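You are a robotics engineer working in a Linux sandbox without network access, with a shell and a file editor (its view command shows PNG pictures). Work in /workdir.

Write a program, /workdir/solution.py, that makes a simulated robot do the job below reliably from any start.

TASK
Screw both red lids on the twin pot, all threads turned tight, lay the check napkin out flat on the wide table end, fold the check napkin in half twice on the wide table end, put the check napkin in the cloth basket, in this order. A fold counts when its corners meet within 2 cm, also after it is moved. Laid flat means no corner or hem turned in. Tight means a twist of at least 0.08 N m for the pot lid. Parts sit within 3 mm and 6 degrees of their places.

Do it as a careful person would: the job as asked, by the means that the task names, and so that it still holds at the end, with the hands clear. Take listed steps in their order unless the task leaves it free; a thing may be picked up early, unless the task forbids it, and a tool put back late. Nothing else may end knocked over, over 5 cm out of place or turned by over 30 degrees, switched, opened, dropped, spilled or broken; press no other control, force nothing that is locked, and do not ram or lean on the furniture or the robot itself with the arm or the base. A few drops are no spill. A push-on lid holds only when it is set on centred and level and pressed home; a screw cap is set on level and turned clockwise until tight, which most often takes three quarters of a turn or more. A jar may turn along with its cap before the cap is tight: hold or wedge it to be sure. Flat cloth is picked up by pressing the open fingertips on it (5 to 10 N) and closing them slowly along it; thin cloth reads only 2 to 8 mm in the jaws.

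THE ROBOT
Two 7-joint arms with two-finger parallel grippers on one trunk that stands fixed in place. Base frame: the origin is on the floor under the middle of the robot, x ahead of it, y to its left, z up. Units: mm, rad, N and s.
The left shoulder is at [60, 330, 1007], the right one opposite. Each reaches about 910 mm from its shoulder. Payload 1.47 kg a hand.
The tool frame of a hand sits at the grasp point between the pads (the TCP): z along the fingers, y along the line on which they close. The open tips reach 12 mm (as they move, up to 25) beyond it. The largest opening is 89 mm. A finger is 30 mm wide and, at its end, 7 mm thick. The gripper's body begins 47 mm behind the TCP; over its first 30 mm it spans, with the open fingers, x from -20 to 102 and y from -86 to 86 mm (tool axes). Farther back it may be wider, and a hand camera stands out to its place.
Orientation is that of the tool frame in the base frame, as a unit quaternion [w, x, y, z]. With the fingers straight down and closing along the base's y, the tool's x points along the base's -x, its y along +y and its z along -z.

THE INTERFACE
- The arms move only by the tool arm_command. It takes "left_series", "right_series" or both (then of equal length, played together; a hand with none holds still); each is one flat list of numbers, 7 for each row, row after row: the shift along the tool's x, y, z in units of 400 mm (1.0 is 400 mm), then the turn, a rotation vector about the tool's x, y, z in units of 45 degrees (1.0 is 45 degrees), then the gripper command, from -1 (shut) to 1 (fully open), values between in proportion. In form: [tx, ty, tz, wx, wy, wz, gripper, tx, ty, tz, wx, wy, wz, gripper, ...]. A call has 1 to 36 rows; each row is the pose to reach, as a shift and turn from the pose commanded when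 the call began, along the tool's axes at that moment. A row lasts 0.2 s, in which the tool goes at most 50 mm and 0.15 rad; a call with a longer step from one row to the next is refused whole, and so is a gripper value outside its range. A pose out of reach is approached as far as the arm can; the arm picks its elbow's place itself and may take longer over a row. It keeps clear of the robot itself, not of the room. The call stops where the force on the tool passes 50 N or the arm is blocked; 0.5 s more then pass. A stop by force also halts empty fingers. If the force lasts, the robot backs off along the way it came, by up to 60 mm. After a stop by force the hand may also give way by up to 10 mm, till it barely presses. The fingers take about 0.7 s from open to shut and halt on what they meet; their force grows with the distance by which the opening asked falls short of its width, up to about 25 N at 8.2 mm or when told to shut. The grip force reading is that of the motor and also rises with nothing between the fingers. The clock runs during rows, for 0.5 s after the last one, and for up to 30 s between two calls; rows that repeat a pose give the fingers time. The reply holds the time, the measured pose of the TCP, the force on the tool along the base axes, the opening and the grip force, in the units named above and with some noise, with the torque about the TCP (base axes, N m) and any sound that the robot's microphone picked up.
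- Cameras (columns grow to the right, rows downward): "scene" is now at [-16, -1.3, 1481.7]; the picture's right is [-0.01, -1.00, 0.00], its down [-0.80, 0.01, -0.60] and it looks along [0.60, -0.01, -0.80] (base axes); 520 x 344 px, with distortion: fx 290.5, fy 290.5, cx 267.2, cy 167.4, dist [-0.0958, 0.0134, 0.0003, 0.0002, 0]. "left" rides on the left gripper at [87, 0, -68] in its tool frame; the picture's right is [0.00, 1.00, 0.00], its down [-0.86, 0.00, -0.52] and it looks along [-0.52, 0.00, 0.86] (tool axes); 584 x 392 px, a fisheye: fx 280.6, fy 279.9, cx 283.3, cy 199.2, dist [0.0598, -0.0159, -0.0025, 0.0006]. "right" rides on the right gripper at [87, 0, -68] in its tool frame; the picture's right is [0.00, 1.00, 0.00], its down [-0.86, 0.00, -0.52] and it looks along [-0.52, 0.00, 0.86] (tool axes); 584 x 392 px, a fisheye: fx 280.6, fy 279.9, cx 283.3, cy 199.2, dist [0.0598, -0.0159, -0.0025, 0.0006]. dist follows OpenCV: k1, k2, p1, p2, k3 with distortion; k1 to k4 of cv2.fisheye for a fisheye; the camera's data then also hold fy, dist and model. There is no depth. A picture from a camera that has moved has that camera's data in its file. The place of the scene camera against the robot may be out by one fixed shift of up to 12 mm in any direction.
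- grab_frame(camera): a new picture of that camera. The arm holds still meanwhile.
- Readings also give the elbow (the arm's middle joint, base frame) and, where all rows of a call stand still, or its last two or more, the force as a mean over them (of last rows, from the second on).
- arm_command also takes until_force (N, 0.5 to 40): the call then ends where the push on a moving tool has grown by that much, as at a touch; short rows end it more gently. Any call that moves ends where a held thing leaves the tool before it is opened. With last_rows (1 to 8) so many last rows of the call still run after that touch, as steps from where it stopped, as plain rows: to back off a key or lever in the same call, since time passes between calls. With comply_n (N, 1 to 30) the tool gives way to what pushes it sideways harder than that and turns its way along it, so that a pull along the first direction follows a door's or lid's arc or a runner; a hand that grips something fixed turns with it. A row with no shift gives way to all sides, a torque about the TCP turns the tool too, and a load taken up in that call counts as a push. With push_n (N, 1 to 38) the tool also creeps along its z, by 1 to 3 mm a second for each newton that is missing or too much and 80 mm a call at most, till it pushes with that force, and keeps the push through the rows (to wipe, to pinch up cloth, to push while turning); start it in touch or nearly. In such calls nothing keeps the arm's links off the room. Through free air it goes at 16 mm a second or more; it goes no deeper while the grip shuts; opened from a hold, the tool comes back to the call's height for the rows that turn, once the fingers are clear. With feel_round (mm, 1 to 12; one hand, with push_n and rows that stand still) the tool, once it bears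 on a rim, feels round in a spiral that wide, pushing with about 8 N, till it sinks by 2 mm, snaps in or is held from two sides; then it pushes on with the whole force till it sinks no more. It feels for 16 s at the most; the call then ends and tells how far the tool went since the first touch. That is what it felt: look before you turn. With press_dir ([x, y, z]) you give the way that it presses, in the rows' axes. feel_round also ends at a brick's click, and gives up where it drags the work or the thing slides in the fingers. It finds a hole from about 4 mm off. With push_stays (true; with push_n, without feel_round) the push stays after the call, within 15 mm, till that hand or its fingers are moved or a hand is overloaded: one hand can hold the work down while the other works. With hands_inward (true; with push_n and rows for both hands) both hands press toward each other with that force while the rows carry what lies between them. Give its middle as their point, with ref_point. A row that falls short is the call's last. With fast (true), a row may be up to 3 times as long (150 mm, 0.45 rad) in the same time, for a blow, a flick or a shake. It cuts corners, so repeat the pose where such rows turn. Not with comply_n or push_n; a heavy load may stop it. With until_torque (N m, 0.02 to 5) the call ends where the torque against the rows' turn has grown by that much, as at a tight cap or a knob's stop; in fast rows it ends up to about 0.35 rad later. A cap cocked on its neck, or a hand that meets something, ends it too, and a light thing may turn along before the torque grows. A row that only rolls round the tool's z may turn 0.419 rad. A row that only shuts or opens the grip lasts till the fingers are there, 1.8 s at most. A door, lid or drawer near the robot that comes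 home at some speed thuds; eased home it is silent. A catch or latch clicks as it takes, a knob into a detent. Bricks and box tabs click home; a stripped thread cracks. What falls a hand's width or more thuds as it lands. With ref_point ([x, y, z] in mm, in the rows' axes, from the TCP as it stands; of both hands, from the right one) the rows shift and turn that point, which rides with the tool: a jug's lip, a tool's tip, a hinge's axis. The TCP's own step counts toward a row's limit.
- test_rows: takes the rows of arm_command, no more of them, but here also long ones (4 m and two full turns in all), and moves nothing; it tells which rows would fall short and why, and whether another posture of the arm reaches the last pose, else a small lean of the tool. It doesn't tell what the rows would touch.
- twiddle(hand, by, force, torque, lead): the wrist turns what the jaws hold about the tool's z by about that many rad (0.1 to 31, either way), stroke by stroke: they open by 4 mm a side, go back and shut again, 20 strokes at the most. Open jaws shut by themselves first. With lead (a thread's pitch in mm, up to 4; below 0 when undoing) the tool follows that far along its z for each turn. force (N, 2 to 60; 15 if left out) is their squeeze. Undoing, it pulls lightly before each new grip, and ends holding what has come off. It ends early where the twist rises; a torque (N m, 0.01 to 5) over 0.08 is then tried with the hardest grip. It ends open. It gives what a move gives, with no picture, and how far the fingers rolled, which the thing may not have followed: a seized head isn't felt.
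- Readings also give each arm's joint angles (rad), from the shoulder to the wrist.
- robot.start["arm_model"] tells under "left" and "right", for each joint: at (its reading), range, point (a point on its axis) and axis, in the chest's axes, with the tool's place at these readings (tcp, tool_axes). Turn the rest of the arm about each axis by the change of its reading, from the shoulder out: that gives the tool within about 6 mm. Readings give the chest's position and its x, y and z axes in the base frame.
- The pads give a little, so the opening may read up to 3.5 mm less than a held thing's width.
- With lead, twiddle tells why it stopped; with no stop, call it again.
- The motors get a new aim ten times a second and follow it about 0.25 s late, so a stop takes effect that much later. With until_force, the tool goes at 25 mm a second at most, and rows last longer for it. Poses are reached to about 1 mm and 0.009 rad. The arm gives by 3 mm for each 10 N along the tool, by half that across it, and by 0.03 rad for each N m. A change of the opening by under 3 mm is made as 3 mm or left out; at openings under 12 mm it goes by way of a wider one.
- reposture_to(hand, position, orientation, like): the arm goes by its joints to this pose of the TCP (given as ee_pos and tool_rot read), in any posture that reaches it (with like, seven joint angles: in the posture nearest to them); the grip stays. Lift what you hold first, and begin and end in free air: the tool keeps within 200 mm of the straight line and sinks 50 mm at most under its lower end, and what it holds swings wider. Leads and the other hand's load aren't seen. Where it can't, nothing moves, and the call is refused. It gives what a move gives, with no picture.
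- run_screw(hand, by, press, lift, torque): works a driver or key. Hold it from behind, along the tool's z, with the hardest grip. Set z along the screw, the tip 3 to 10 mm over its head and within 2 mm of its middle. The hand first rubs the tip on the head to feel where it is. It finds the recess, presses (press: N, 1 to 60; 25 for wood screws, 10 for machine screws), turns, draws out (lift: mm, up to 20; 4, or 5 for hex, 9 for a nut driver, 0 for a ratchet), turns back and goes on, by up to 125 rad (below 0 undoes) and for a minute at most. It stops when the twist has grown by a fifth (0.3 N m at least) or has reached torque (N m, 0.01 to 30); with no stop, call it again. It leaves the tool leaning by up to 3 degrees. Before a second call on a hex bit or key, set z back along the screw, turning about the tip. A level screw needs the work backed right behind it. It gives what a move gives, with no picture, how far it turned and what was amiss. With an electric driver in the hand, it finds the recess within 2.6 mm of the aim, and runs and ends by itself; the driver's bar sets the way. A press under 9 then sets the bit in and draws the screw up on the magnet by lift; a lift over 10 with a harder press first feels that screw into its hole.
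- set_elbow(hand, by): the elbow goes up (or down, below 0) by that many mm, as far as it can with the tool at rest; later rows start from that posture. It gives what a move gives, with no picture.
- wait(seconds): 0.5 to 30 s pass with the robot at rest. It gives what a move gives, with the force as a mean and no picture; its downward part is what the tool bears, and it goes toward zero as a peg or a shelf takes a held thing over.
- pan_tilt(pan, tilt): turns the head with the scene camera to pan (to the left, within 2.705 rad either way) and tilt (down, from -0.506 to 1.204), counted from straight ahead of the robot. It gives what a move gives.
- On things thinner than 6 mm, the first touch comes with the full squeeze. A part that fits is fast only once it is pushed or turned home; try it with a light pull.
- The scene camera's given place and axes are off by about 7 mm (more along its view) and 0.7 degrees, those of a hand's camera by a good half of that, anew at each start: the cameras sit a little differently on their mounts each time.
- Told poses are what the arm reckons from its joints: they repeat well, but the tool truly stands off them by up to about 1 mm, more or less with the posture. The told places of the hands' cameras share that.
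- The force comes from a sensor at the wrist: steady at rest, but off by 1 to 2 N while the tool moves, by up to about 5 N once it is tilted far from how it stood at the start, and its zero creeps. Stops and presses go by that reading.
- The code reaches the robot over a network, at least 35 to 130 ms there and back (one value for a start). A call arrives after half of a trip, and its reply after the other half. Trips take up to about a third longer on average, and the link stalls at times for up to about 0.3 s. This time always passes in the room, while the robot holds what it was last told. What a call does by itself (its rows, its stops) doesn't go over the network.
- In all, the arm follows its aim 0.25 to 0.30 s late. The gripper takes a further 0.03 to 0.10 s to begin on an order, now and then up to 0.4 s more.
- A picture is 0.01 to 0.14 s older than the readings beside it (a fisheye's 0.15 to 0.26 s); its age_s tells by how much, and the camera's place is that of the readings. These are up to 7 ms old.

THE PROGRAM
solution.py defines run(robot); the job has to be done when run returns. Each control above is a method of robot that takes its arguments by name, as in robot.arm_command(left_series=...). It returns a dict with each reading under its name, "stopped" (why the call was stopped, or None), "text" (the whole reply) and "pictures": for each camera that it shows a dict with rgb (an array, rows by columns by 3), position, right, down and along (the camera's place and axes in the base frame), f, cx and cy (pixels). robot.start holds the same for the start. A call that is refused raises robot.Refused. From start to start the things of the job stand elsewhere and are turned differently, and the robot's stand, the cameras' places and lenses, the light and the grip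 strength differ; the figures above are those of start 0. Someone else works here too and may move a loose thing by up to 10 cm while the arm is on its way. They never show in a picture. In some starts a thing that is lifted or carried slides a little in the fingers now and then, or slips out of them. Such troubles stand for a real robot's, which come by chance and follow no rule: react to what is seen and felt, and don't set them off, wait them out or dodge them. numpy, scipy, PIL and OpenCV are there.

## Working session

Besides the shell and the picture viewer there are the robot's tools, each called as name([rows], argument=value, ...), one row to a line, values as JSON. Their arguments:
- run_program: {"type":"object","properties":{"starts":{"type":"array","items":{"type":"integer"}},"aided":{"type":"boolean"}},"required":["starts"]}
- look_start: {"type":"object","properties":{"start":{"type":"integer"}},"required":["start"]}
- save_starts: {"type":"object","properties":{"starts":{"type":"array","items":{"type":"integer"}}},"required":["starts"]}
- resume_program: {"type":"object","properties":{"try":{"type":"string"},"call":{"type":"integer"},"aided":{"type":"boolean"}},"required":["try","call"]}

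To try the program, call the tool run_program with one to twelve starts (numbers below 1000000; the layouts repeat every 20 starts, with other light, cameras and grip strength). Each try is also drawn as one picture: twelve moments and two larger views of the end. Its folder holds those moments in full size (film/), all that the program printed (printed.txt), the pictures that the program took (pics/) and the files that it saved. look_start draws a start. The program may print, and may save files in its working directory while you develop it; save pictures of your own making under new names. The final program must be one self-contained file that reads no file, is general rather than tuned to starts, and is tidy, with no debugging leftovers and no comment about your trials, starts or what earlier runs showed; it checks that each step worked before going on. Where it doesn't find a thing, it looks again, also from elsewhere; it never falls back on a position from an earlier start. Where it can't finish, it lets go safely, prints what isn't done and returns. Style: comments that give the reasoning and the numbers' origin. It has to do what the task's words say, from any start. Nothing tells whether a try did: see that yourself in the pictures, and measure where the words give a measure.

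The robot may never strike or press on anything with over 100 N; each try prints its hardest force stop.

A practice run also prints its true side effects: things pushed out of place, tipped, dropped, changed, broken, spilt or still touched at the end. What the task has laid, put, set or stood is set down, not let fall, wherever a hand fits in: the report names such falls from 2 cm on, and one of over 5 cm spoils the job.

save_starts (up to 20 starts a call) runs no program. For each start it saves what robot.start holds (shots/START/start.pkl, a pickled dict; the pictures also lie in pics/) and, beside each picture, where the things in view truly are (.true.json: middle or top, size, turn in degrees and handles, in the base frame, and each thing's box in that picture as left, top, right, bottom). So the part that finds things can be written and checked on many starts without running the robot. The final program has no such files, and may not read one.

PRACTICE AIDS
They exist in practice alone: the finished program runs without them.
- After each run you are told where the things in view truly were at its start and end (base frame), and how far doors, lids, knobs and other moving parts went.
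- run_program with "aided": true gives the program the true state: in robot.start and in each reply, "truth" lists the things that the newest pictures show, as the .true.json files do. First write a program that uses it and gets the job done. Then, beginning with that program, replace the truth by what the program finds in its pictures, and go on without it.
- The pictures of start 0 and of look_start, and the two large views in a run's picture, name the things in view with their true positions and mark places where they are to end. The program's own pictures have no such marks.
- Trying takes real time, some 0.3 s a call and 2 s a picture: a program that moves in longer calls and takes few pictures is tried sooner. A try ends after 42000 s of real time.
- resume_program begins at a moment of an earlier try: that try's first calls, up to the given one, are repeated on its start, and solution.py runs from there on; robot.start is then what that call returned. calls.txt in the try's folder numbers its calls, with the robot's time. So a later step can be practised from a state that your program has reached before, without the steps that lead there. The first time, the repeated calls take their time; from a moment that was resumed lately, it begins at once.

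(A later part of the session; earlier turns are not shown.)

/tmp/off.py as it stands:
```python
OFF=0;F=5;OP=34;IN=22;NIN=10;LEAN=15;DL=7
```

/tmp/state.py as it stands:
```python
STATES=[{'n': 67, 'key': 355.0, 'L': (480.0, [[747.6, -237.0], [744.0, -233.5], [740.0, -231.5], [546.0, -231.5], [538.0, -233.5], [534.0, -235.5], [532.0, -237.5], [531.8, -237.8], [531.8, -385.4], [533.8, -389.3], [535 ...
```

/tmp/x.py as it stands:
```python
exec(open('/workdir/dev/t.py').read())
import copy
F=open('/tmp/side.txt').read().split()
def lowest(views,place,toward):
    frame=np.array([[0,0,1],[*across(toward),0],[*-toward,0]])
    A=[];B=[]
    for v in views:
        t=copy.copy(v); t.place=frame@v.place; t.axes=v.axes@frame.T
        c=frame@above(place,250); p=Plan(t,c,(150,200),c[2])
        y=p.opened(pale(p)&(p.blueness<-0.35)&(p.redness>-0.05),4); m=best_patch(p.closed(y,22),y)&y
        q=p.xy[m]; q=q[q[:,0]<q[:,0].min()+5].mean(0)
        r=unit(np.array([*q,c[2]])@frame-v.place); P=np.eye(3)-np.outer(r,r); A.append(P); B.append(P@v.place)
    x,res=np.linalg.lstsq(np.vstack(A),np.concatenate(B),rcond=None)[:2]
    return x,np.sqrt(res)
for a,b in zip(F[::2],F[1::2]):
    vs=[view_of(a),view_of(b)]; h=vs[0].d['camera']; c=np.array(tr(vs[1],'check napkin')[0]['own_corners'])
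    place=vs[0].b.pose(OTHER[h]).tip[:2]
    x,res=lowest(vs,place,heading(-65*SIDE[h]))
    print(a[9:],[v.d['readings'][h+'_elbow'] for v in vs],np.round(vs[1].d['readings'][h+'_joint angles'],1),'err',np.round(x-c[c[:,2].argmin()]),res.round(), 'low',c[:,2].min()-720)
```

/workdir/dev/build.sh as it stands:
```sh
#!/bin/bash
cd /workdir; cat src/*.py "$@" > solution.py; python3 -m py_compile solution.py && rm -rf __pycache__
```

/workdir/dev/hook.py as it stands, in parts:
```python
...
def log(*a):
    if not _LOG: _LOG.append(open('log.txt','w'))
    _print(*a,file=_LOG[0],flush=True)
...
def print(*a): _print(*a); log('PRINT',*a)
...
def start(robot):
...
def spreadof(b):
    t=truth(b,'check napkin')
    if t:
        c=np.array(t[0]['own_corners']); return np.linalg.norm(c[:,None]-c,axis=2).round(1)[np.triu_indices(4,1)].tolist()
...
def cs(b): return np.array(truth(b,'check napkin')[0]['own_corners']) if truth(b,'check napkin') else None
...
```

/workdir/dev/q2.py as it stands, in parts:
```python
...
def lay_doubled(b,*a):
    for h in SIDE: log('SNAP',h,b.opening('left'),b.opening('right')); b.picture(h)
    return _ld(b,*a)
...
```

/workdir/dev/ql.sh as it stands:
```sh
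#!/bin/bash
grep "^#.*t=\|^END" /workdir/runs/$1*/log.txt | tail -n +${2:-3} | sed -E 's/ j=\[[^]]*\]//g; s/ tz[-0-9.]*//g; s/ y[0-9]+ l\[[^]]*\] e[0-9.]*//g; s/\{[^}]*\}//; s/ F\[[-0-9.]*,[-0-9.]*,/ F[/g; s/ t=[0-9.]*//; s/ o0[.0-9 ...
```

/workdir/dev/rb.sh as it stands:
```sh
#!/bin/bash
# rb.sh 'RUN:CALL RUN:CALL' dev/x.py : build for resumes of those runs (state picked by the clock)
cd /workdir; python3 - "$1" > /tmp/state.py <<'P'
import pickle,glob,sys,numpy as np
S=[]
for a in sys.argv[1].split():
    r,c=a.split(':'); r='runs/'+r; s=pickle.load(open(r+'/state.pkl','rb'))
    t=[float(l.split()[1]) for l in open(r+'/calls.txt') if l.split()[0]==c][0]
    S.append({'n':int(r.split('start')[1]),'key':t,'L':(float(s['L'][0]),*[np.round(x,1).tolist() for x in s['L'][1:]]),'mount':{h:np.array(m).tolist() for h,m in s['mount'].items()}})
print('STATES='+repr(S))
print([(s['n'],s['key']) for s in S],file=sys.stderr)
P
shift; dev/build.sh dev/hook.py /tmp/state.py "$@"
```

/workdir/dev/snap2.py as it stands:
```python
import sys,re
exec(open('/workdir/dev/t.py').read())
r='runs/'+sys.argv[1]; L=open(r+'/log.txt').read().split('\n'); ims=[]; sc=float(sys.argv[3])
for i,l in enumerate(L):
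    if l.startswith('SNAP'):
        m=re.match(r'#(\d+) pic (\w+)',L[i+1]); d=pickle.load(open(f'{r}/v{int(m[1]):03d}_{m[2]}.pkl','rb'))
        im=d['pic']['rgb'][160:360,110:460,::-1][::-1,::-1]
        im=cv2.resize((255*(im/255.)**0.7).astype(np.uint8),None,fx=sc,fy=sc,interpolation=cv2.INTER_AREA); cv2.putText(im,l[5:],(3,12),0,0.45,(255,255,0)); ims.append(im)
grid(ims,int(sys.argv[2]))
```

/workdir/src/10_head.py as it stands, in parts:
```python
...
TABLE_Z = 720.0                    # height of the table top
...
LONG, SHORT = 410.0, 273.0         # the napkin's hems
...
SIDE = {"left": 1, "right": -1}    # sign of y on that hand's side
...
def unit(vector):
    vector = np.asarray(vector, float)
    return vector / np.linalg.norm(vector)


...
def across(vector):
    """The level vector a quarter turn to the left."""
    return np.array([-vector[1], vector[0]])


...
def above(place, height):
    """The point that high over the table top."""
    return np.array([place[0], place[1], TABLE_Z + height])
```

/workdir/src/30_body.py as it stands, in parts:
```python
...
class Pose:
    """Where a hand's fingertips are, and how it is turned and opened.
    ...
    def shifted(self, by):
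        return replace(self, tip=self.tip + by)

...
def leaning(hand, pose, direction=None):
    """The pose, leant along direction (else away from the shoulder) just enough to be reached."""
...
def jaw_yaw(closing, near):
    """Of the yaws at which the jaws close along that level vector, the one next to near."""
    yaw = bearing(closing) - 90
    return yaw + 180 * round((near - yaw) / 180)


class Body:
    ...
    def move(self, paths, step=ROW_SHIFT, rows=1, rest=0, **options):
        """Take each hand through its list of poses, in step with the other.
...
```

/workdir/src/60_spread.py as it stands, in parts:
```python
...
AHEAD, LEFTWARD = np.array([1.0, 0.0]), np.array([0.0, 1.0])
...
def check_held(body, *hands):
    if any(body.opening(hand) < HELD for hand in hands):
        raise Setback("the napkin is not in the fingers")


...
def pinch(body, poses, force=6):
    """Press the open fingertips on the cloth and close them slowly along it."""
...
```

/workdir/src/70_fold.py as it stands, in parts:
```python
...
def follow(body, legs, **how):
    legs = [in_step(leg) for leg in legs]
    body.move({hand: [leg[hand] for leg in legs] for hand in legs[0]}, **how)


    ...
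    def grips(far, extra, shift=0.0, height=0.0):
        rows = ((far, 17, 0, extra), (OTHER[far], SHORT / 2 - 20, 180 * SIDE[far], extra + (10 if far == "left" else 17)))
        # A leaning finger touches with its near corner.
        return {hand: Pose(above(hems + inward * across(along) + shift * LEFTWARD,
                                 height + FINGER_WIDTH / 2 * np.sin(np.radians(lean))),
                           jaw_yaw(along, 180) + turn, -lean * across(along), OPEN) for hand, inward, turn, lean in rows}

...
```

resume_program(try="060_start67", call=164, aided=true)

```text
start 67: the program ran to its end; ended at 388 s after 13 calls; force stops 0; side effects: none; picture: runs/067_start67/film.png
truly, at the start (base frame, mm): twin pot middle [690.0, -310.0, 759.0], turned -90.0 degrees; pot lid middle [585.0, -265.0, 731.0], turned -90.0 degrees; pot lid middle [585.0, -355.0, 731.0], turned -90.0 degrees; check napkin middle [681.0, 20.0, 739.0], its own corners [[618.0, 74.0, 724.0], [660.0, -60.0, 731.0], [633.0, -91.0, 738.0], [725.0, 94.0, 721.0]], 30% lying open; wide table end top [665.0, 0.0, 720.0], turned 90.0 degrees; cloth basket top [643.0, 409.0, 724.0], turned -89.0 degrees; dish cloth middle [581.0, -601.0, 723.0], its own corners [[644.0, -657.0, 721.0], [645.0, -650.0, 723.0], [642.0, -650.0, 724.0], [639.0, -655.0, 725.0]], 27% lying open; cloth basket middle [643.0, 409.0, 737.0], turned -89.0 degrees; food container middle [760.0, -590.0, 746.0], turned 94.0 degrees
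truly, at the end (base frame, mm): twin pot middle [692.0, -311.0, 759.0], turned -94.0 degrees; pot lid middle [695.0, -270.0, 790.0], turned -98.0 degrees; pot lid middle [690.0, -352.0, 790.0], turned -94.0 degrees; check napkin middle [580.0, 123.0, 723.0], its own corners [[642.0, 23.0, 722.0], [645.0, 21.0, 722.0], [648.0, 22.0, 729.0], [646.0, 36.0, 726.0]], 26% lying open; wide table end top [665.0, 0.0, 720.0], turned 90.0 degrees; cloth basket top [643.0, 409.0, 724.0], turned -89.0 degrees; cloth basket middle [643.0, 409.0, 737.0], turned -89.0 degrees; pastry brush middle [795.0, 540.0, 726.0], turned -94.0 degrees; ribbed bowl middle [1020.0, 279.0, 761.0], turned 90.0 degrees; wide bowl middle [1012.0, 123.0, 761.0], turned 90.0 degrees; pastry wrapper middle [1048.0, 138.0, 730.0], its own corners [[1067.0, 118.0, 740.0], [1058.0, 161.0, 747.0], [1031.0, 157.0, 724.0], [1031.0, 112.0, 724.0]], 93% lying open
```

```bash
cd /workdir; dev/ql.sh 067 3; echo "OFF=0;F=8;OP=34;IN=22;NIN=3;LEAN=15" > /tmp/off.py; dev/rb.sh '060_start67:164' /tmp/off.py dev/q5.py
```

```text
END hem 2.0358059700791724 145 crest -10.978896104485068 37
#5 L[650.6,37.4,9.5] op34.4 F[1.1] R[532.6,36.4,9.8] op34.0 F[0.3] | [[638,246,721],[646,-170,721],[644,-173,722],[641,239,721]] top730
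#6 L[652.4,36.2,4.3] op4.0 F[5.3] R[537.3,37.5,5.5] op4.0 F[4.3] | [[644,231,721],[648,-157,721],[648,-156,722],[646,224,721]] top737
#8 L[651.7,36.9,13.7] op4.0 F[0.9] R[536.1,35.8,14.1] op4.0 F[-0.1] | [[644,230,721],[648,-157,721],[648,-156,722],[646,224,721]] top745
#10 L[649,-32,215] op4.0 F[0.4] R[532,-33,217] op4.0 F[-0.2] | [[640,-22,734],[638,-32,734],[643,-35,738],[641,-20,742]] top945
#11 L[648.9,215.9,11.4] op4.0 F[2.3] R[531.9,215.1,10.9] op4.0 F[0.3] | [[642,23,722],[645,21,722],[648,22,729],[645,36,726]] top741
#12 L[648.7,216.3,10.1] op16.0 F[1.1] R[531.7,215.1,10.8] op16.0 F[0.0] | [[642,23,722],[645,21,722],[648,22,729],[646,36,726]] top739
#13 L[649,233,80] op16.0 F[0.6] R[533,232,81] op16.0 F[-0.3] | [[642,23,722],[645,21,722],[648,22,729],[646,36,726]] top736
END [[642.0, 23.0, 722.0], [645.0, 21.0, 722.0], [648.0, 22.0, 729.0], [646.0, 36.0, 726.0]] [3.6, 9.3, 14.2, 7.7, 15.6, 14.5][(67, 355.0)]
```

resume_program(try="060_start67", call=164, aided=true)

```text
start 67: the program ran to its end; ended at 366 s after 6 calls; force stops 0; side effects: cover cloth is still touched; picture: runs/068_start67/film.png
truly, at the start (base frame, mm): twin pot middle [690.0, -310.0, 759.0], turned -90.0 degrees; pot lid middle [585.0, -265.0, 731.0], turned -90.0 degrees; pot lid middle [585.0, -355.0, 731.0], turned -90.0 degrees; check napkin middle [681.0, 20.0, 739.0], its own corners [[618.0, 74.0, 724.0], [660.0, -60.0, 731.0], [633.0, -91.0, 738.0], [725.0, 94.0, 721.0]], 30% lying open; wide table end top [665.0, 0.0, 720.0], turned 90.0 degrees; cloth basket top [643.0, 409.0, 724.0], turned -89.0 degrees; dish cloth middle [581.0, -601.0, 723.0], its own corners [[644.0, -657.0, 721.0], [645.0, -650.0, 723.0], [642.0, -650.0, 724.0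], [639.0, -655.0, 725.0]], 27% lying open; cloth basket middle [643.0, 409.0, 737.0], turned -89.0 degrees; food container middle [760.0, -590.0, 746.0], turned 94.0 degrees
truly, at the end (base frame, mm): twin pot middle [692.0, -311.0, 759.0], turned -94.0 degrees; pot lid middle [695.0, -270.0, 790.0], turned -98.0 degrees; pot lid middle [690.0, -352.0, 790.0], turned -94.0 degrees; check napkin middle [583.0, 34.0, 722.0], its own corners [[645.0, 239.0, 721.0], [649.0, -168.0, 721.0], [647.0, -170.0, 722.0], [647.0, 233.0, 721.0]], 50% lying open; wide table end top [665.0, 0.0, 720.0], turned 90.0 degrees; cloth basket top [643.0, 409.0, 724.0], turned -89.0 degrees; bearing bridge middle [746.0, 53.0, 439.0], turned -90.0 degrees; cap nut middle [752.0, -45.0, 439.0], turned -90.0 degrees; pot tray middle [637.0, -311.0, 726.0], turned -90.0 degrees; small enamel tray middle [785.0, -15.0, 431.0], turned -90.0 degrees; crank knob middle [752.0, -123.0, 447.0], turned -90.0 degrees; cloth basket middle [643.0, 409.0, 737.0], turned -89.0 degrees; wide bowl middle [1012.0, 123.0, 761.0], turned 90.0 degrees; square plate middle [1030.0, -101.0, 738.0], turned 90.0 degrees; pastry wrapper middle [1048.0, 138.0, 730.0], its own corners [[1067.0, 118.0, 740.0], [1058.0, 161.0, 747.0], [1031.0, 157.0, 724.0], [1031.0, 112.0, 724.0]], 93% lying open; peanut roll middle [1071.0, -54.0, 729.0], turned 123.0 degrees
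stopped in row 7 (right hand): the held thing left the tool; the commanded pose is now the measured one
```

```bash
cd /workdir; dev/ql.sh 068 3; python3 dev/snap2.py 067_start67 2 1.5; cp /tmp/m.png /tmp/a.png; python3 dev/snap2.py 068_start67 2 1.5; python3 -c "
import cv2,numpy as np; cv2.imwrite('/tmp/m.png',np.vstack([cv2.imread('/tmp/a.png'),cv2.imread('/tmp/m.png')]))"
```

```text
END hem 2.968585025912103 320 crest 49.388605045248184 176
#5 L[637.9,37.0,9.0] op34.4 F[0.9] R[472.4,36.3,10.7] op34.0 F[0.0] | [[638,246,721],[646,-170,721],[645,-173,722],[641,239,721]] top730
#6 L[641.8,34.5,5.1] op26.0 F[2.2] R[476.5,35.8,0.5] op28.0 F[-0.1] stopped in row 7 (right hand): the held thing left the tool; the commanded pose is now the measured one | [[645,239,721],[649,-168,7Traceback (most recent call last):
  File "/workdir/dev/snap2.py", line 9, in <module>
    grid(ims,int(sys.argv[2]))
    ~~~~^^^^^^^^^^^^^^^^^^^^^^
  File "<string>", line 29, in grid
ValueError: max() iterable argument is empty
```

View /tmp/m.png

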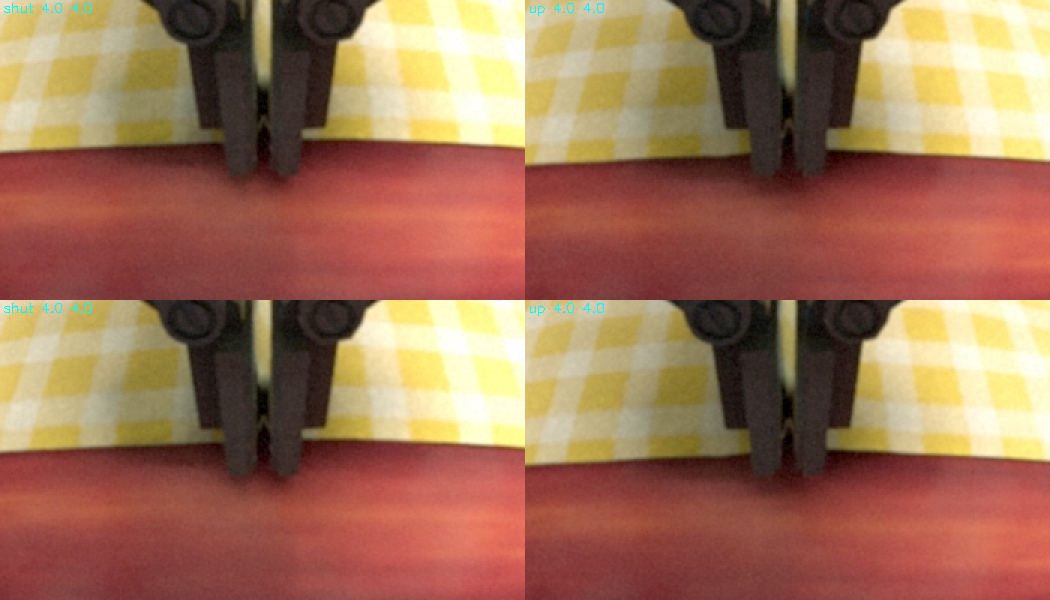

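```bash
cd /workdir
cat > dev/q6.py <<'P'
MEASURED={67:[[506, 242], [509, -173], [646, -173], [644, 249]],76:[[361, 345], [354, -70], [491, -73], [499, 347]]}
def carry(body, grips, stations, **how):
    follow(body, [{hand: Pose(above(pose.tip[:2] + shift, height+pose.tip[2]-TABLE_Z), pose.yaw, np.add(pose.lean, lean))
                   for hand, pose in grips.items()} for shift, height, lean in stations], **how)
    check_held(body, *grips)
def run(robot):
    b,L=start(robot)
    try:
        c=np.array(MEASURED[b.n],float)+[0,OFF]; nl,nr,fr,fl=c
        along=unit(nl+fl-nr-fr); inward=across(along)
        log('>> fold_crosswise')
        hems=(fl+fr)/2-along-2*inward
        g={h:Pose(above(p,15*np.sin(np.radians(l))),jaw_yaw(along,180)+t,-l*inward,OP) for h,p,t,l in (('left',hems-(12-IN)*inward,0,LEAN),('right',hems+(138-NIN-12)*inward,180,LEAN+DL))}
        b.move({h:[leaning(h,p.shifted([0,150*SIDE[h],130]))] for h,p in g.items()})
        pinch(b,g,F)
        lay_doubled(b,g,LONG,(-32-hems[1])*LEFTWARD,along,0)
        log('END',cs(b).tolist(),spreadof(b))
    except Setback as e: print(e)
P
echo "OFF=0;F=5;OP=34;IN=22;NIN=10;LEAN=15;DL=7" > /tmp/off.py; dev/rb.sh '060_start67:164' /tmp/off.py dev/q6.py
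```

```text
[(67, 355.0)]
```

resume_program(try="060_start67", call=164, aided=true)

```text
start 67: the program ran to its end; ended at 394 s after 9 calls; force stops 0; side effects: none; picture: runs/069_start67/film.png
truly, at the start (base frame, mm): twin pot middle [690.0, -310.0, 759.0], turned -90.0 degrees; pot lid middle [585.0, -265.0, 731.0], turned -90.0 degrees; pot lid middle [585.0, -355.0, 731.0], turned -90.0 degrees; check napkin middle [681.0, 20.0, 739.0], its own corners [[618.0, 74.0, 724.0], [660.0, -60.0, 731.0], [633.0, -91.0, 738.0], [725.0, 94.0, 721.0]], 30% lying open; wide table end top [665.0, 0.0, 720.0], turned 90.0 degrees; cloth basket top [643.0, 409.0, 724.0], turned -89.0 degrees; dish cloth middle [581.0, -601.0, 723.0], its own corners [[644.0, -657.0, 721.0], [645.0, -650.0, 723.0], [642.0, -650.0, 724.0], [639.0, -655.0, 725.0]], 27% lying open; cloth basket middle [643.0, 409.0, 737.0], turned -89.0 degrees; food container middle [760.0, -590.0, 746.0], turned 94.0 degrees
truly, at the end (base frame, mm): twin pot middle [692.0, -311.0, 759.0], turned -94.0 degrees; pot lid middle [695.0, -270.0, 790.0], turned -98.0 degrees; pot lid middle [690.0, -352.0, 790.0], turned -94.0 degrees; check napkin middle [563.0, 122.0, 726.0], its own corners [[570.0, 0.0, 721.0], [573.0, -3.0, 721.0], [642.0, 25.0, 721.0], [638.0, 43.0, 722.0]], 29% lying open; wide table end top [665.0, 0.0, 720.0], turned 90.0 degrees; cloth basket top [643.0, 409.0, 724.0], turned -89.0 degrees; cloth basket middle [643.0, 409.0, 737.0], turned -89.0 degrees; pastry brush middle [795.0, 540.0, 726.0], turned -94.0 degrees; ribbed bowl middle [1020.0, 279.0, 761.0], turned 90.0 degrees; wide bowl middle [1012.0, 123.0, 761.0], turned 90.0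 degrees; pastry wrapper middle [1048.0, 138.0, 730.0], its own corners [[1067.0, 118.0, 740.0], [1058.0, 161.0, 747.0], [1031.0, 157.0, 724.0], [1031.0, 112.0, 724.0]], 93% lying open
```

```bash
cd /workdir; dev/ql.sh 069 3; echo "OFF=0;F=8;OP=34;IN=12;NIN=12;LEAN=15;DL=7" > /tmp/off.py; dev/rb.sh '060_start67:164' /tmp/off.py dev/q6.py
```

```text
#3 L[636.7,37.0,9.7] op34.4 F[0.9] R[531.0,36.5,11.3] op34.0 F[0.2] | [[638,246,721],[646,-170,721],[645,-173,722],[641,239,721]] top730
#4 L[639.6,35.8,4.6] op2.0 F[5.6] R[535.5,37.4,5.8] op4.8 F[5.5] | [[647,228,721],[641,-159,721],[647,-155,723],[648,222,721]] top737
#5 L[639.4,36.8,9.6] op2.0 F[0.8] R[535.1,36.5,10.2] op4.0 F[-0.2] | [[647,228,721],[641,-159,721],[648,-154,723],[648,222,721]] top742
#6 L[638,-31,216] op2.0 F[1.1] R[531,-34,217] op4.0 F[-0.3] | [[567,2,721],[588,-27,721],[643,-43,742],[636,-23,745]] top947
#7 L[634.5,216.0,11.1] op2.0 F[0.6] R[530.1,215.4,12.4] op4.0 F[0.3] | [[570,0,721],[573,-3,721],[641,25,721],[638,43,722]] top746
#8 L[635.4,216.1,11.2] op16.0 F[1.0] R[529.4,215.5,12.1] op16.0 F[0.1] | [[570,0,721],[573,-3,721],[642,25,721],[638,43,722]] top746
#9 L[635,233,82] op16.0 F[0.8] R[530,233,83] op16.0 F[0.0] | [[570,0,721],[573,-3,721],[642,25,721],[638,43,722]] top746
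END [[570.0, 0.0, 721.0], [573.0, -3.0, 721.0], [642.0, 25.0, 721.0], [638.0, 43.0, 722.0]] [4.2, 76.2, 80.5, 74.5, 79.6, 18.5][(67, 355.0)]
```

resume_program(try="060_start67", call=164, aided=true)

```text
start 67: the program ran to its end; ended at 384 s after 9 calls; force stops 0; side effects: none; picture: runs/070_start67/film.png
truly, at the start (base frame, mm): twin pot middle [690.0, -310.0, 759.0], turned -90.0 degrees; pot lid middle [585.0, -265.0, 731.0], turned -90.0 degrees; pot lid middle [585.0, -355.0, 731.0], turned -90.0 degrees; check napkin middle [681.0, 20.0, 739.0], its own corners [[618.0, 74.0, 724.0], [660.0, -60.0, 731.0], [633.0, -91.0, 738.0], [725.0, 94.0, 721.0]], 30% lying open; wide table end top [665.0, 0.0, 720.0], turned 90.0 degrees; cloth basket top [643.0, 409.0, 724.0], turned -89.0 degrees; dish cloth middle [581.0, -601.0, 723.0], its own corners [[644.0, -657.0, 721.0], [645.0, -650.0, 723.0], [642.0, -650.0, 724.0], [639.0, -655.0, 725.0]], 27% lying open; cloth basket middle [643.0, 409.0, 737.0], turned -89.0 degrees; food container middle [760.0, -590.0, 746.0], turned 94.0 degrees
truly, at the end (base frame, mm): twin pot middle [692.0, -311.0, 759.0], turned -94.0 degrees; pot lid middle [695.0, -270.0, 790.0], turned -98.0 degrees; pot lid middle [690.0, -352.0, 790.0], turned -94.0 degrees; check napkin middle [579.0, 125.0, 723.0], its own corners [[642.0, 28.0, 722.0], [645.0, 23.0, 721.0], [646.0, 22.0, 724.0], [644.0, 35.0, 722.0]], 25% lying open; wide table end top [665.0, 0.0, 720.0], turned 90.0 degrees; cloth basket top [643.0, 409.0, 724.0], turned -89.0 degrees; cloth basket middle [643.0, 409.0, 737.0], turned -89.0 degrees; pastry brush middle [795.0, 540.0, 726.0], turned -94.0 degrees;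 ribbed bowl middle [1020.0, 279.0, 761.0], turned 90.0 degrees; wide bowl middle [1012.0, 123.0, 761.0], turned 90.0 degrees; pastry wrapper middle [1048.0, 138.0, 730.0], its own corners [[1067.0, 118.0, 740.0], [1058.0, 161.0, 747.0], [1031.0, 157.0, 724.0], [1031.0, 112.0, 724.0]], 93% lying open
```

```bash
cd /workdir; dev/ql.sh 070 3
```

```text
#3 L[647.1,37.0,10.6] op34.4 F[0.9] R[533.7,37.3,11.2] op34.0 F[0.1] | [[638,246,721],[646,-170,721],[645,-173,722],[641,239,721]] top730
#4 L[651.6,35.6,5.0] op4.8 F[8.4] R[539.0,36.7,5.8] op2.4 F[8.4] | [[651,227,721],[647,-157,721],[645,-158,722],[653,220,721]] top737
#5 L[649.9,36.9,7.0] op2.0 F[1.3] R[537.5,35.5,7.4] op2.4 F[0.1] | [[650,226,721],[647,-157,721],[646,-158,722],[652,220,721]] top738
#6 L[648,-32,215] op2.0 F[1.0] R[534,-33,217] op2.4 F[0.1] | [[642,-22,737],[641,-37,738],[646,-40,741],[640,-18,742]] top946
#7 L[647.2,214.9,13.4] op2.4 F[7.1] R[531.3,215.0,12.5] op2.4 F[0.9] | [[642,27,722],[645,22,721],[645,22,724],[643,34,722]] top743
#8 L[647.1,214.8,14.1] op16.0 F[1.1] R[529.5,215.7,12.3] op15.6 F[0.0] | [[642,28,722],[645,23,721],[646,22,724],[644,35,722]] top743
#9 L[647,233,80] op16.0 F[0.6] R[530,232,82] op15.6 F[-0.2] | [[642,28,722],[645,23,721],[646,22,724],[644,35,722]] top740
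END [[642.0, 28.0, 722.0], [645.0, 23.0, 721.0], [646.0, 22.0, 724.0], [644.0, 35.0, 722.0]] [5.9, 7.5, 7.3, 3.3, 12.1, 13.3]
```

```bash
cd /workdir; ls src dev; wc -l src/*
```

```text
dev:
after.py
arm.py
base.py
blunt.py
both.sh
build.sh
c1.py
c2.py
cal.py
cal2.py
col.py
corn.py
corn2.py
curl.py
e1.py
e10.py
e2.py
e3.py
e4.py
e5.py
e6.py
e7.py
e8.py
e9.py
ed.py
elbow.py
fan.py
fl.py
full.py
hook.py
i1.py
k1.py
k2.py
k3.py
k4.py
k5.py
k6.py
l1.py
lag.py
lg.sh
lg2.sh
mk.sh
mont.py
n1.py
n2.py
n3.py
n4.py
n5.py
p1.py
p2.py
pv.py
q1.py
q2.py
q3.py
q4.py
q5.py
q6.py
ql.sh
raw.py
rb.sh
s1.py
sc.py
snap.py
snap2.py
src_056
step.sh
sv.py
sv2.py
t.py
top.sh
tr1.py
v.py

src:
10_head.py
20_camera.py
30_body.py
35_survey.py
40_lidvision.py
45_lids.py
50_napvision.py
60_spread.py
70_fold.py
80_basket.py
90_main.py
   68 src/10_head.py
  188 src/20_camera.py
  255 src/30_body.py
   96 src/35_survey.py
  137 src/40_lidvision.py
  162 src/45_lids.py
  128 src/50_napvision.py
  383 src/60_spread.py
  134 src/70_fold.py
   78 src/80_basket.py
   66 src/90_main.py
 1695 total
```

```bash
cd /workdir; cat src/70_fold.py; cat dev/q6.py
```

```text
# ---------------------------------------------------------------- folding

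# A pinch raises a crest. Pinched at both ends of its middle line and lifted, the napkin hangs
# doubled with its corners level, and drawn out along the table it lies folded.

DRAG = 60.0          # a lay is this much longer than what hangs


def measure(body, near, floor=0.0):
    """The corners of the folded napkin near that place, seen from as nearly overhead as can be."""
    return mean_corners(two_views(body, near, 380, 16, floor))


def lean_needed(*poses):
    """How far ahead hands must lean to reach all of these poses, each a dict by hand."""
    for extra in range(0, 60, 2):
        if all(within_reach(hand, leant(pose, extra)) for pair in poses for hand, pose in pair.items()):
            return extra
    return np.inf


def leant(pose, extra):
    return replace(pose, lean=np.add(pose.lean, extra * AHEAD))


def in_step(poses):
    """The poses, all leant ahead as far as the farthest needs, so that the hands keep their distance."""
    extra = lean_needed(poses)
    if extra == np.inf:
        raise Setback("out of the arms' reach")
    return {hand: leant(pose, extra) for hand, pose in poses.items()}


def follow(body, legs, **how):
    legs = [in_step(leg) for leg in legs]
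    body.move({hand: [leg[hand] for leg in legs] for hand in legs[0]}, **how)


def carry(body, grips, stations, **how):
    """Take the hands from their grips through stations of (level shift, height, further lean)."""
    follow(body, [{hand: Pose(above(pose.tip[:2] + shift, height), pose.yaw, np.add(pose.lean, lean))
                   for hand, pose in grips.items()} for shift, height, lean in stations], **how)
    check_held(body, *grips)


def leave_crest(body, hands, crest, onward):
    """Let go of a crest that high, and tip it over onward with the hind finger on the way up."""
    body.grip(hands, 0.75 * crest + 3)
    follow(body, [{hand: body.pose(hand).shifted([*ahead * onward, rise]) for hand in hands}
                  for ahead, rise in ((0, 0.6 * crest), (crest, 0.7 * crest), (crest, 70))], step=15)


def lay_doubled(body, grips, length, start, direction, lean):
    """Lift the crest till the halves of that length of cloth hang, shift it by start and lay it out that way."""
    crest = grips["left"].opening / 2
    depth = length / 2 - crest
    carry(body, grips, [(0, depth + 28, 0), (start, depth + 24, 0)], step=25, rest=2)
    # Hems that land steeply buckle and tuck under, so they graze the table at 1 in 2 and bend back.
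    # In the end they slide, which draws all layers taut.
    carry(body, grips, [(start + share * (depth + DRAG) * direction, height, -share ** 2 * lean * direction)
                        for share, height in ((0.22, depth - 10), (0.43, depth - 42), (0.85, depth / 5), (1, 6 + lean / 5))],
          step=16)
    leave_crest(body, grips, crest, direction)


def fold_lengthwise(body, layout, corners):
    """Fold the flat napkin into a strip that lies along the table's front edge."""
    near_left, near_right, far_right, far_left = corners
    ends = {"left": (near_left + far_left) / 2, "right": (near_right + far_right) / 2}
    along = unit(ends["left"] - ends["right"])
    grips = {hand: pinch_pose(layout, hand, end - 22 * SIDE[hand] * along, across(along))
             for hand, end in ends.items()}
    pinch(body, grips)
    start = (layout.front + NEAR_HEM + SHORT / 2 + DRAG - corners[:, 0].mean()) * AHEAD
    lay_doubled(body, grips, SHORT, start, across(along), 15)


def plan_crosswise(layout, hems, along):
    """The grips for the second fold and the y at which its lay starts, with the least lean that reaches.

    The hands stand one behind the other, their cameras turned outward. The near one leans out of
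    the far one's way; the arms aren't mirror images, so the left one has to lean more."""
    def grips(far, extra, shift=0.0, height=0.0):
        rows = ((far, 17, 0, extra), (OTHER[far], SHORT / 2 - 20, 180 * SIDE[far], extra + (10 if far == "left" else 17)))
        # A leaning finger touches with its near corner.
        return {hand: Pose(above(hems + inward * across(along) + shift * LEFTWARD,
                                 height + FINGER_WIDTH / 2 * np.sin(np.radians(lean))),
                           jaw_yaw(along, 180) + turn, -lean * across(along), OPEN) for hand, inward, turn, lean in rows}

    # The lay is 220 long, and the open fingers go on for 85 before they are higher than the basket.
    middle, options = layout.spot(0)[1], []
    for far in SIDE:
        for start in np.arange(middle + layout.gap / 2 - 305, middle - layout.gap / 2 + 15, -10):
            extra = lean_needed(*(grips(far, 0, y - hems[1], height)
                                  for y, height in ((hems[1], 190), (start, 190), (start + 220, 5))))
            # Among equals, the arms stay farthest apart where the lay is centred a little to the far hand's side.
            options.append((extra + 10 * (far == "right") + abs(start + 110 - 60 * SIDE[far]) / 100, far, extra, start))
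    _, far, extra, start = min(options, default=(0, "", np.inf, 0))
    if extra > 30:
        raise Setback("no room or reach for the second fold")
    return grips(far, extra), start


def fold_crosswise(body, layout, corners):
    """Fold the strip in half. Each degree by which the grips' line is askew parts the corners by 6 mm.

    The lower layer lags some 8 mm behind the upper one, so only wide open fingers gather both."""
    near_left, near_right, far_right, far_left = corners
    along = unit(near_left + far_left - near_right - far_right)
    hems = (far_left + far_right) / 2 - along    # the half underneath goes the longer way round the crest
    grips, start = plan_crosswise(layout, hems, along)
    body.move({hand: [leaning(hand, pose.shifted([0, 150 * SIDE[hand], 130]))] for hand, pose in grips.items()})
    pinch(body, grips, force=5)
    lay_doubled(body, grips, LONG, (start - hems[1]) * LEFTWARD, along, 0)
    part_hands(body, *SIDE)


# A fold's outline is as much too large as its layers lie askew. With the corners met, the round
# crests make it this large:
STRIP_WIDTH, PACKET_LENGTH = SHORT / 2 + 2, LONG / 2 + 6


def strip_error(corners):
    """How far apart the corners lie after the first fold, whose crest is the near side."""
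    near, right, far, left = side_lengths(corners)
    return float(np.hypot(2 * (max(left, right) - STRIP_WIDTH), far - near - 6))


def packet_error(corners):
    """How far apart the corners lie after the second fold, whose crest is the left side."""
    near, right, far, left = side_lengths(corners)
    return float(np.hypot(2 * (far - PACKET_LENGTH), 1.4 * (right - STRIP_WIDTH)))
MEASURED={67:[[506, 242], [509, -173], [646, -173], [644, 249]],76:[[361, 345], [354, -70], [491, -73], [499, 347]]}
def carry(body, grips, stations, **how):
    follow(body, [{hand: Pose(above(pose.tip[:2] + shift, height+pose.tip[2]-TABLE_Z), pose.yaw, np.add(pose.lean, lean))
                   for hand, pose in grips.items()} for shift, height, lean in stations], **how)
    check_held(body, *grips)
def run(robot):
    b,L=start(robot)
    try:
        c=np.array(MEASURED[b.n],float)+[0,OFF]; nl,nr,fr,fl=c
        along=unit(nl+fl-nr-fr); inward=across(along)
        log('>> fold_crosswise')
        hems=(fl+fr)/2-along-2*inward
        g={h:Pose(above(p,15*np.sin(np.radians(l))),jaw_yaw(along,180)+t,-l*inward,OP) for h,p,t,l in (('left',hems-(12-IN)*inward,0,LEAN),('right',hems+(138-NIN-12)*inward,180,LEAN+DL))}
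        b.move({h:[leaning(h,p.shifted([0,150*SIDE[h],130]))] for h,p in g.items()})
        pinch(b,g,F)
        lay_doubled(b,g,LONG,(-32-hems[1])*LEFTWARD,along,0)
        log('END',cs(b).tolist(),spreadof(b))
    except Setback as e: print(e)
```

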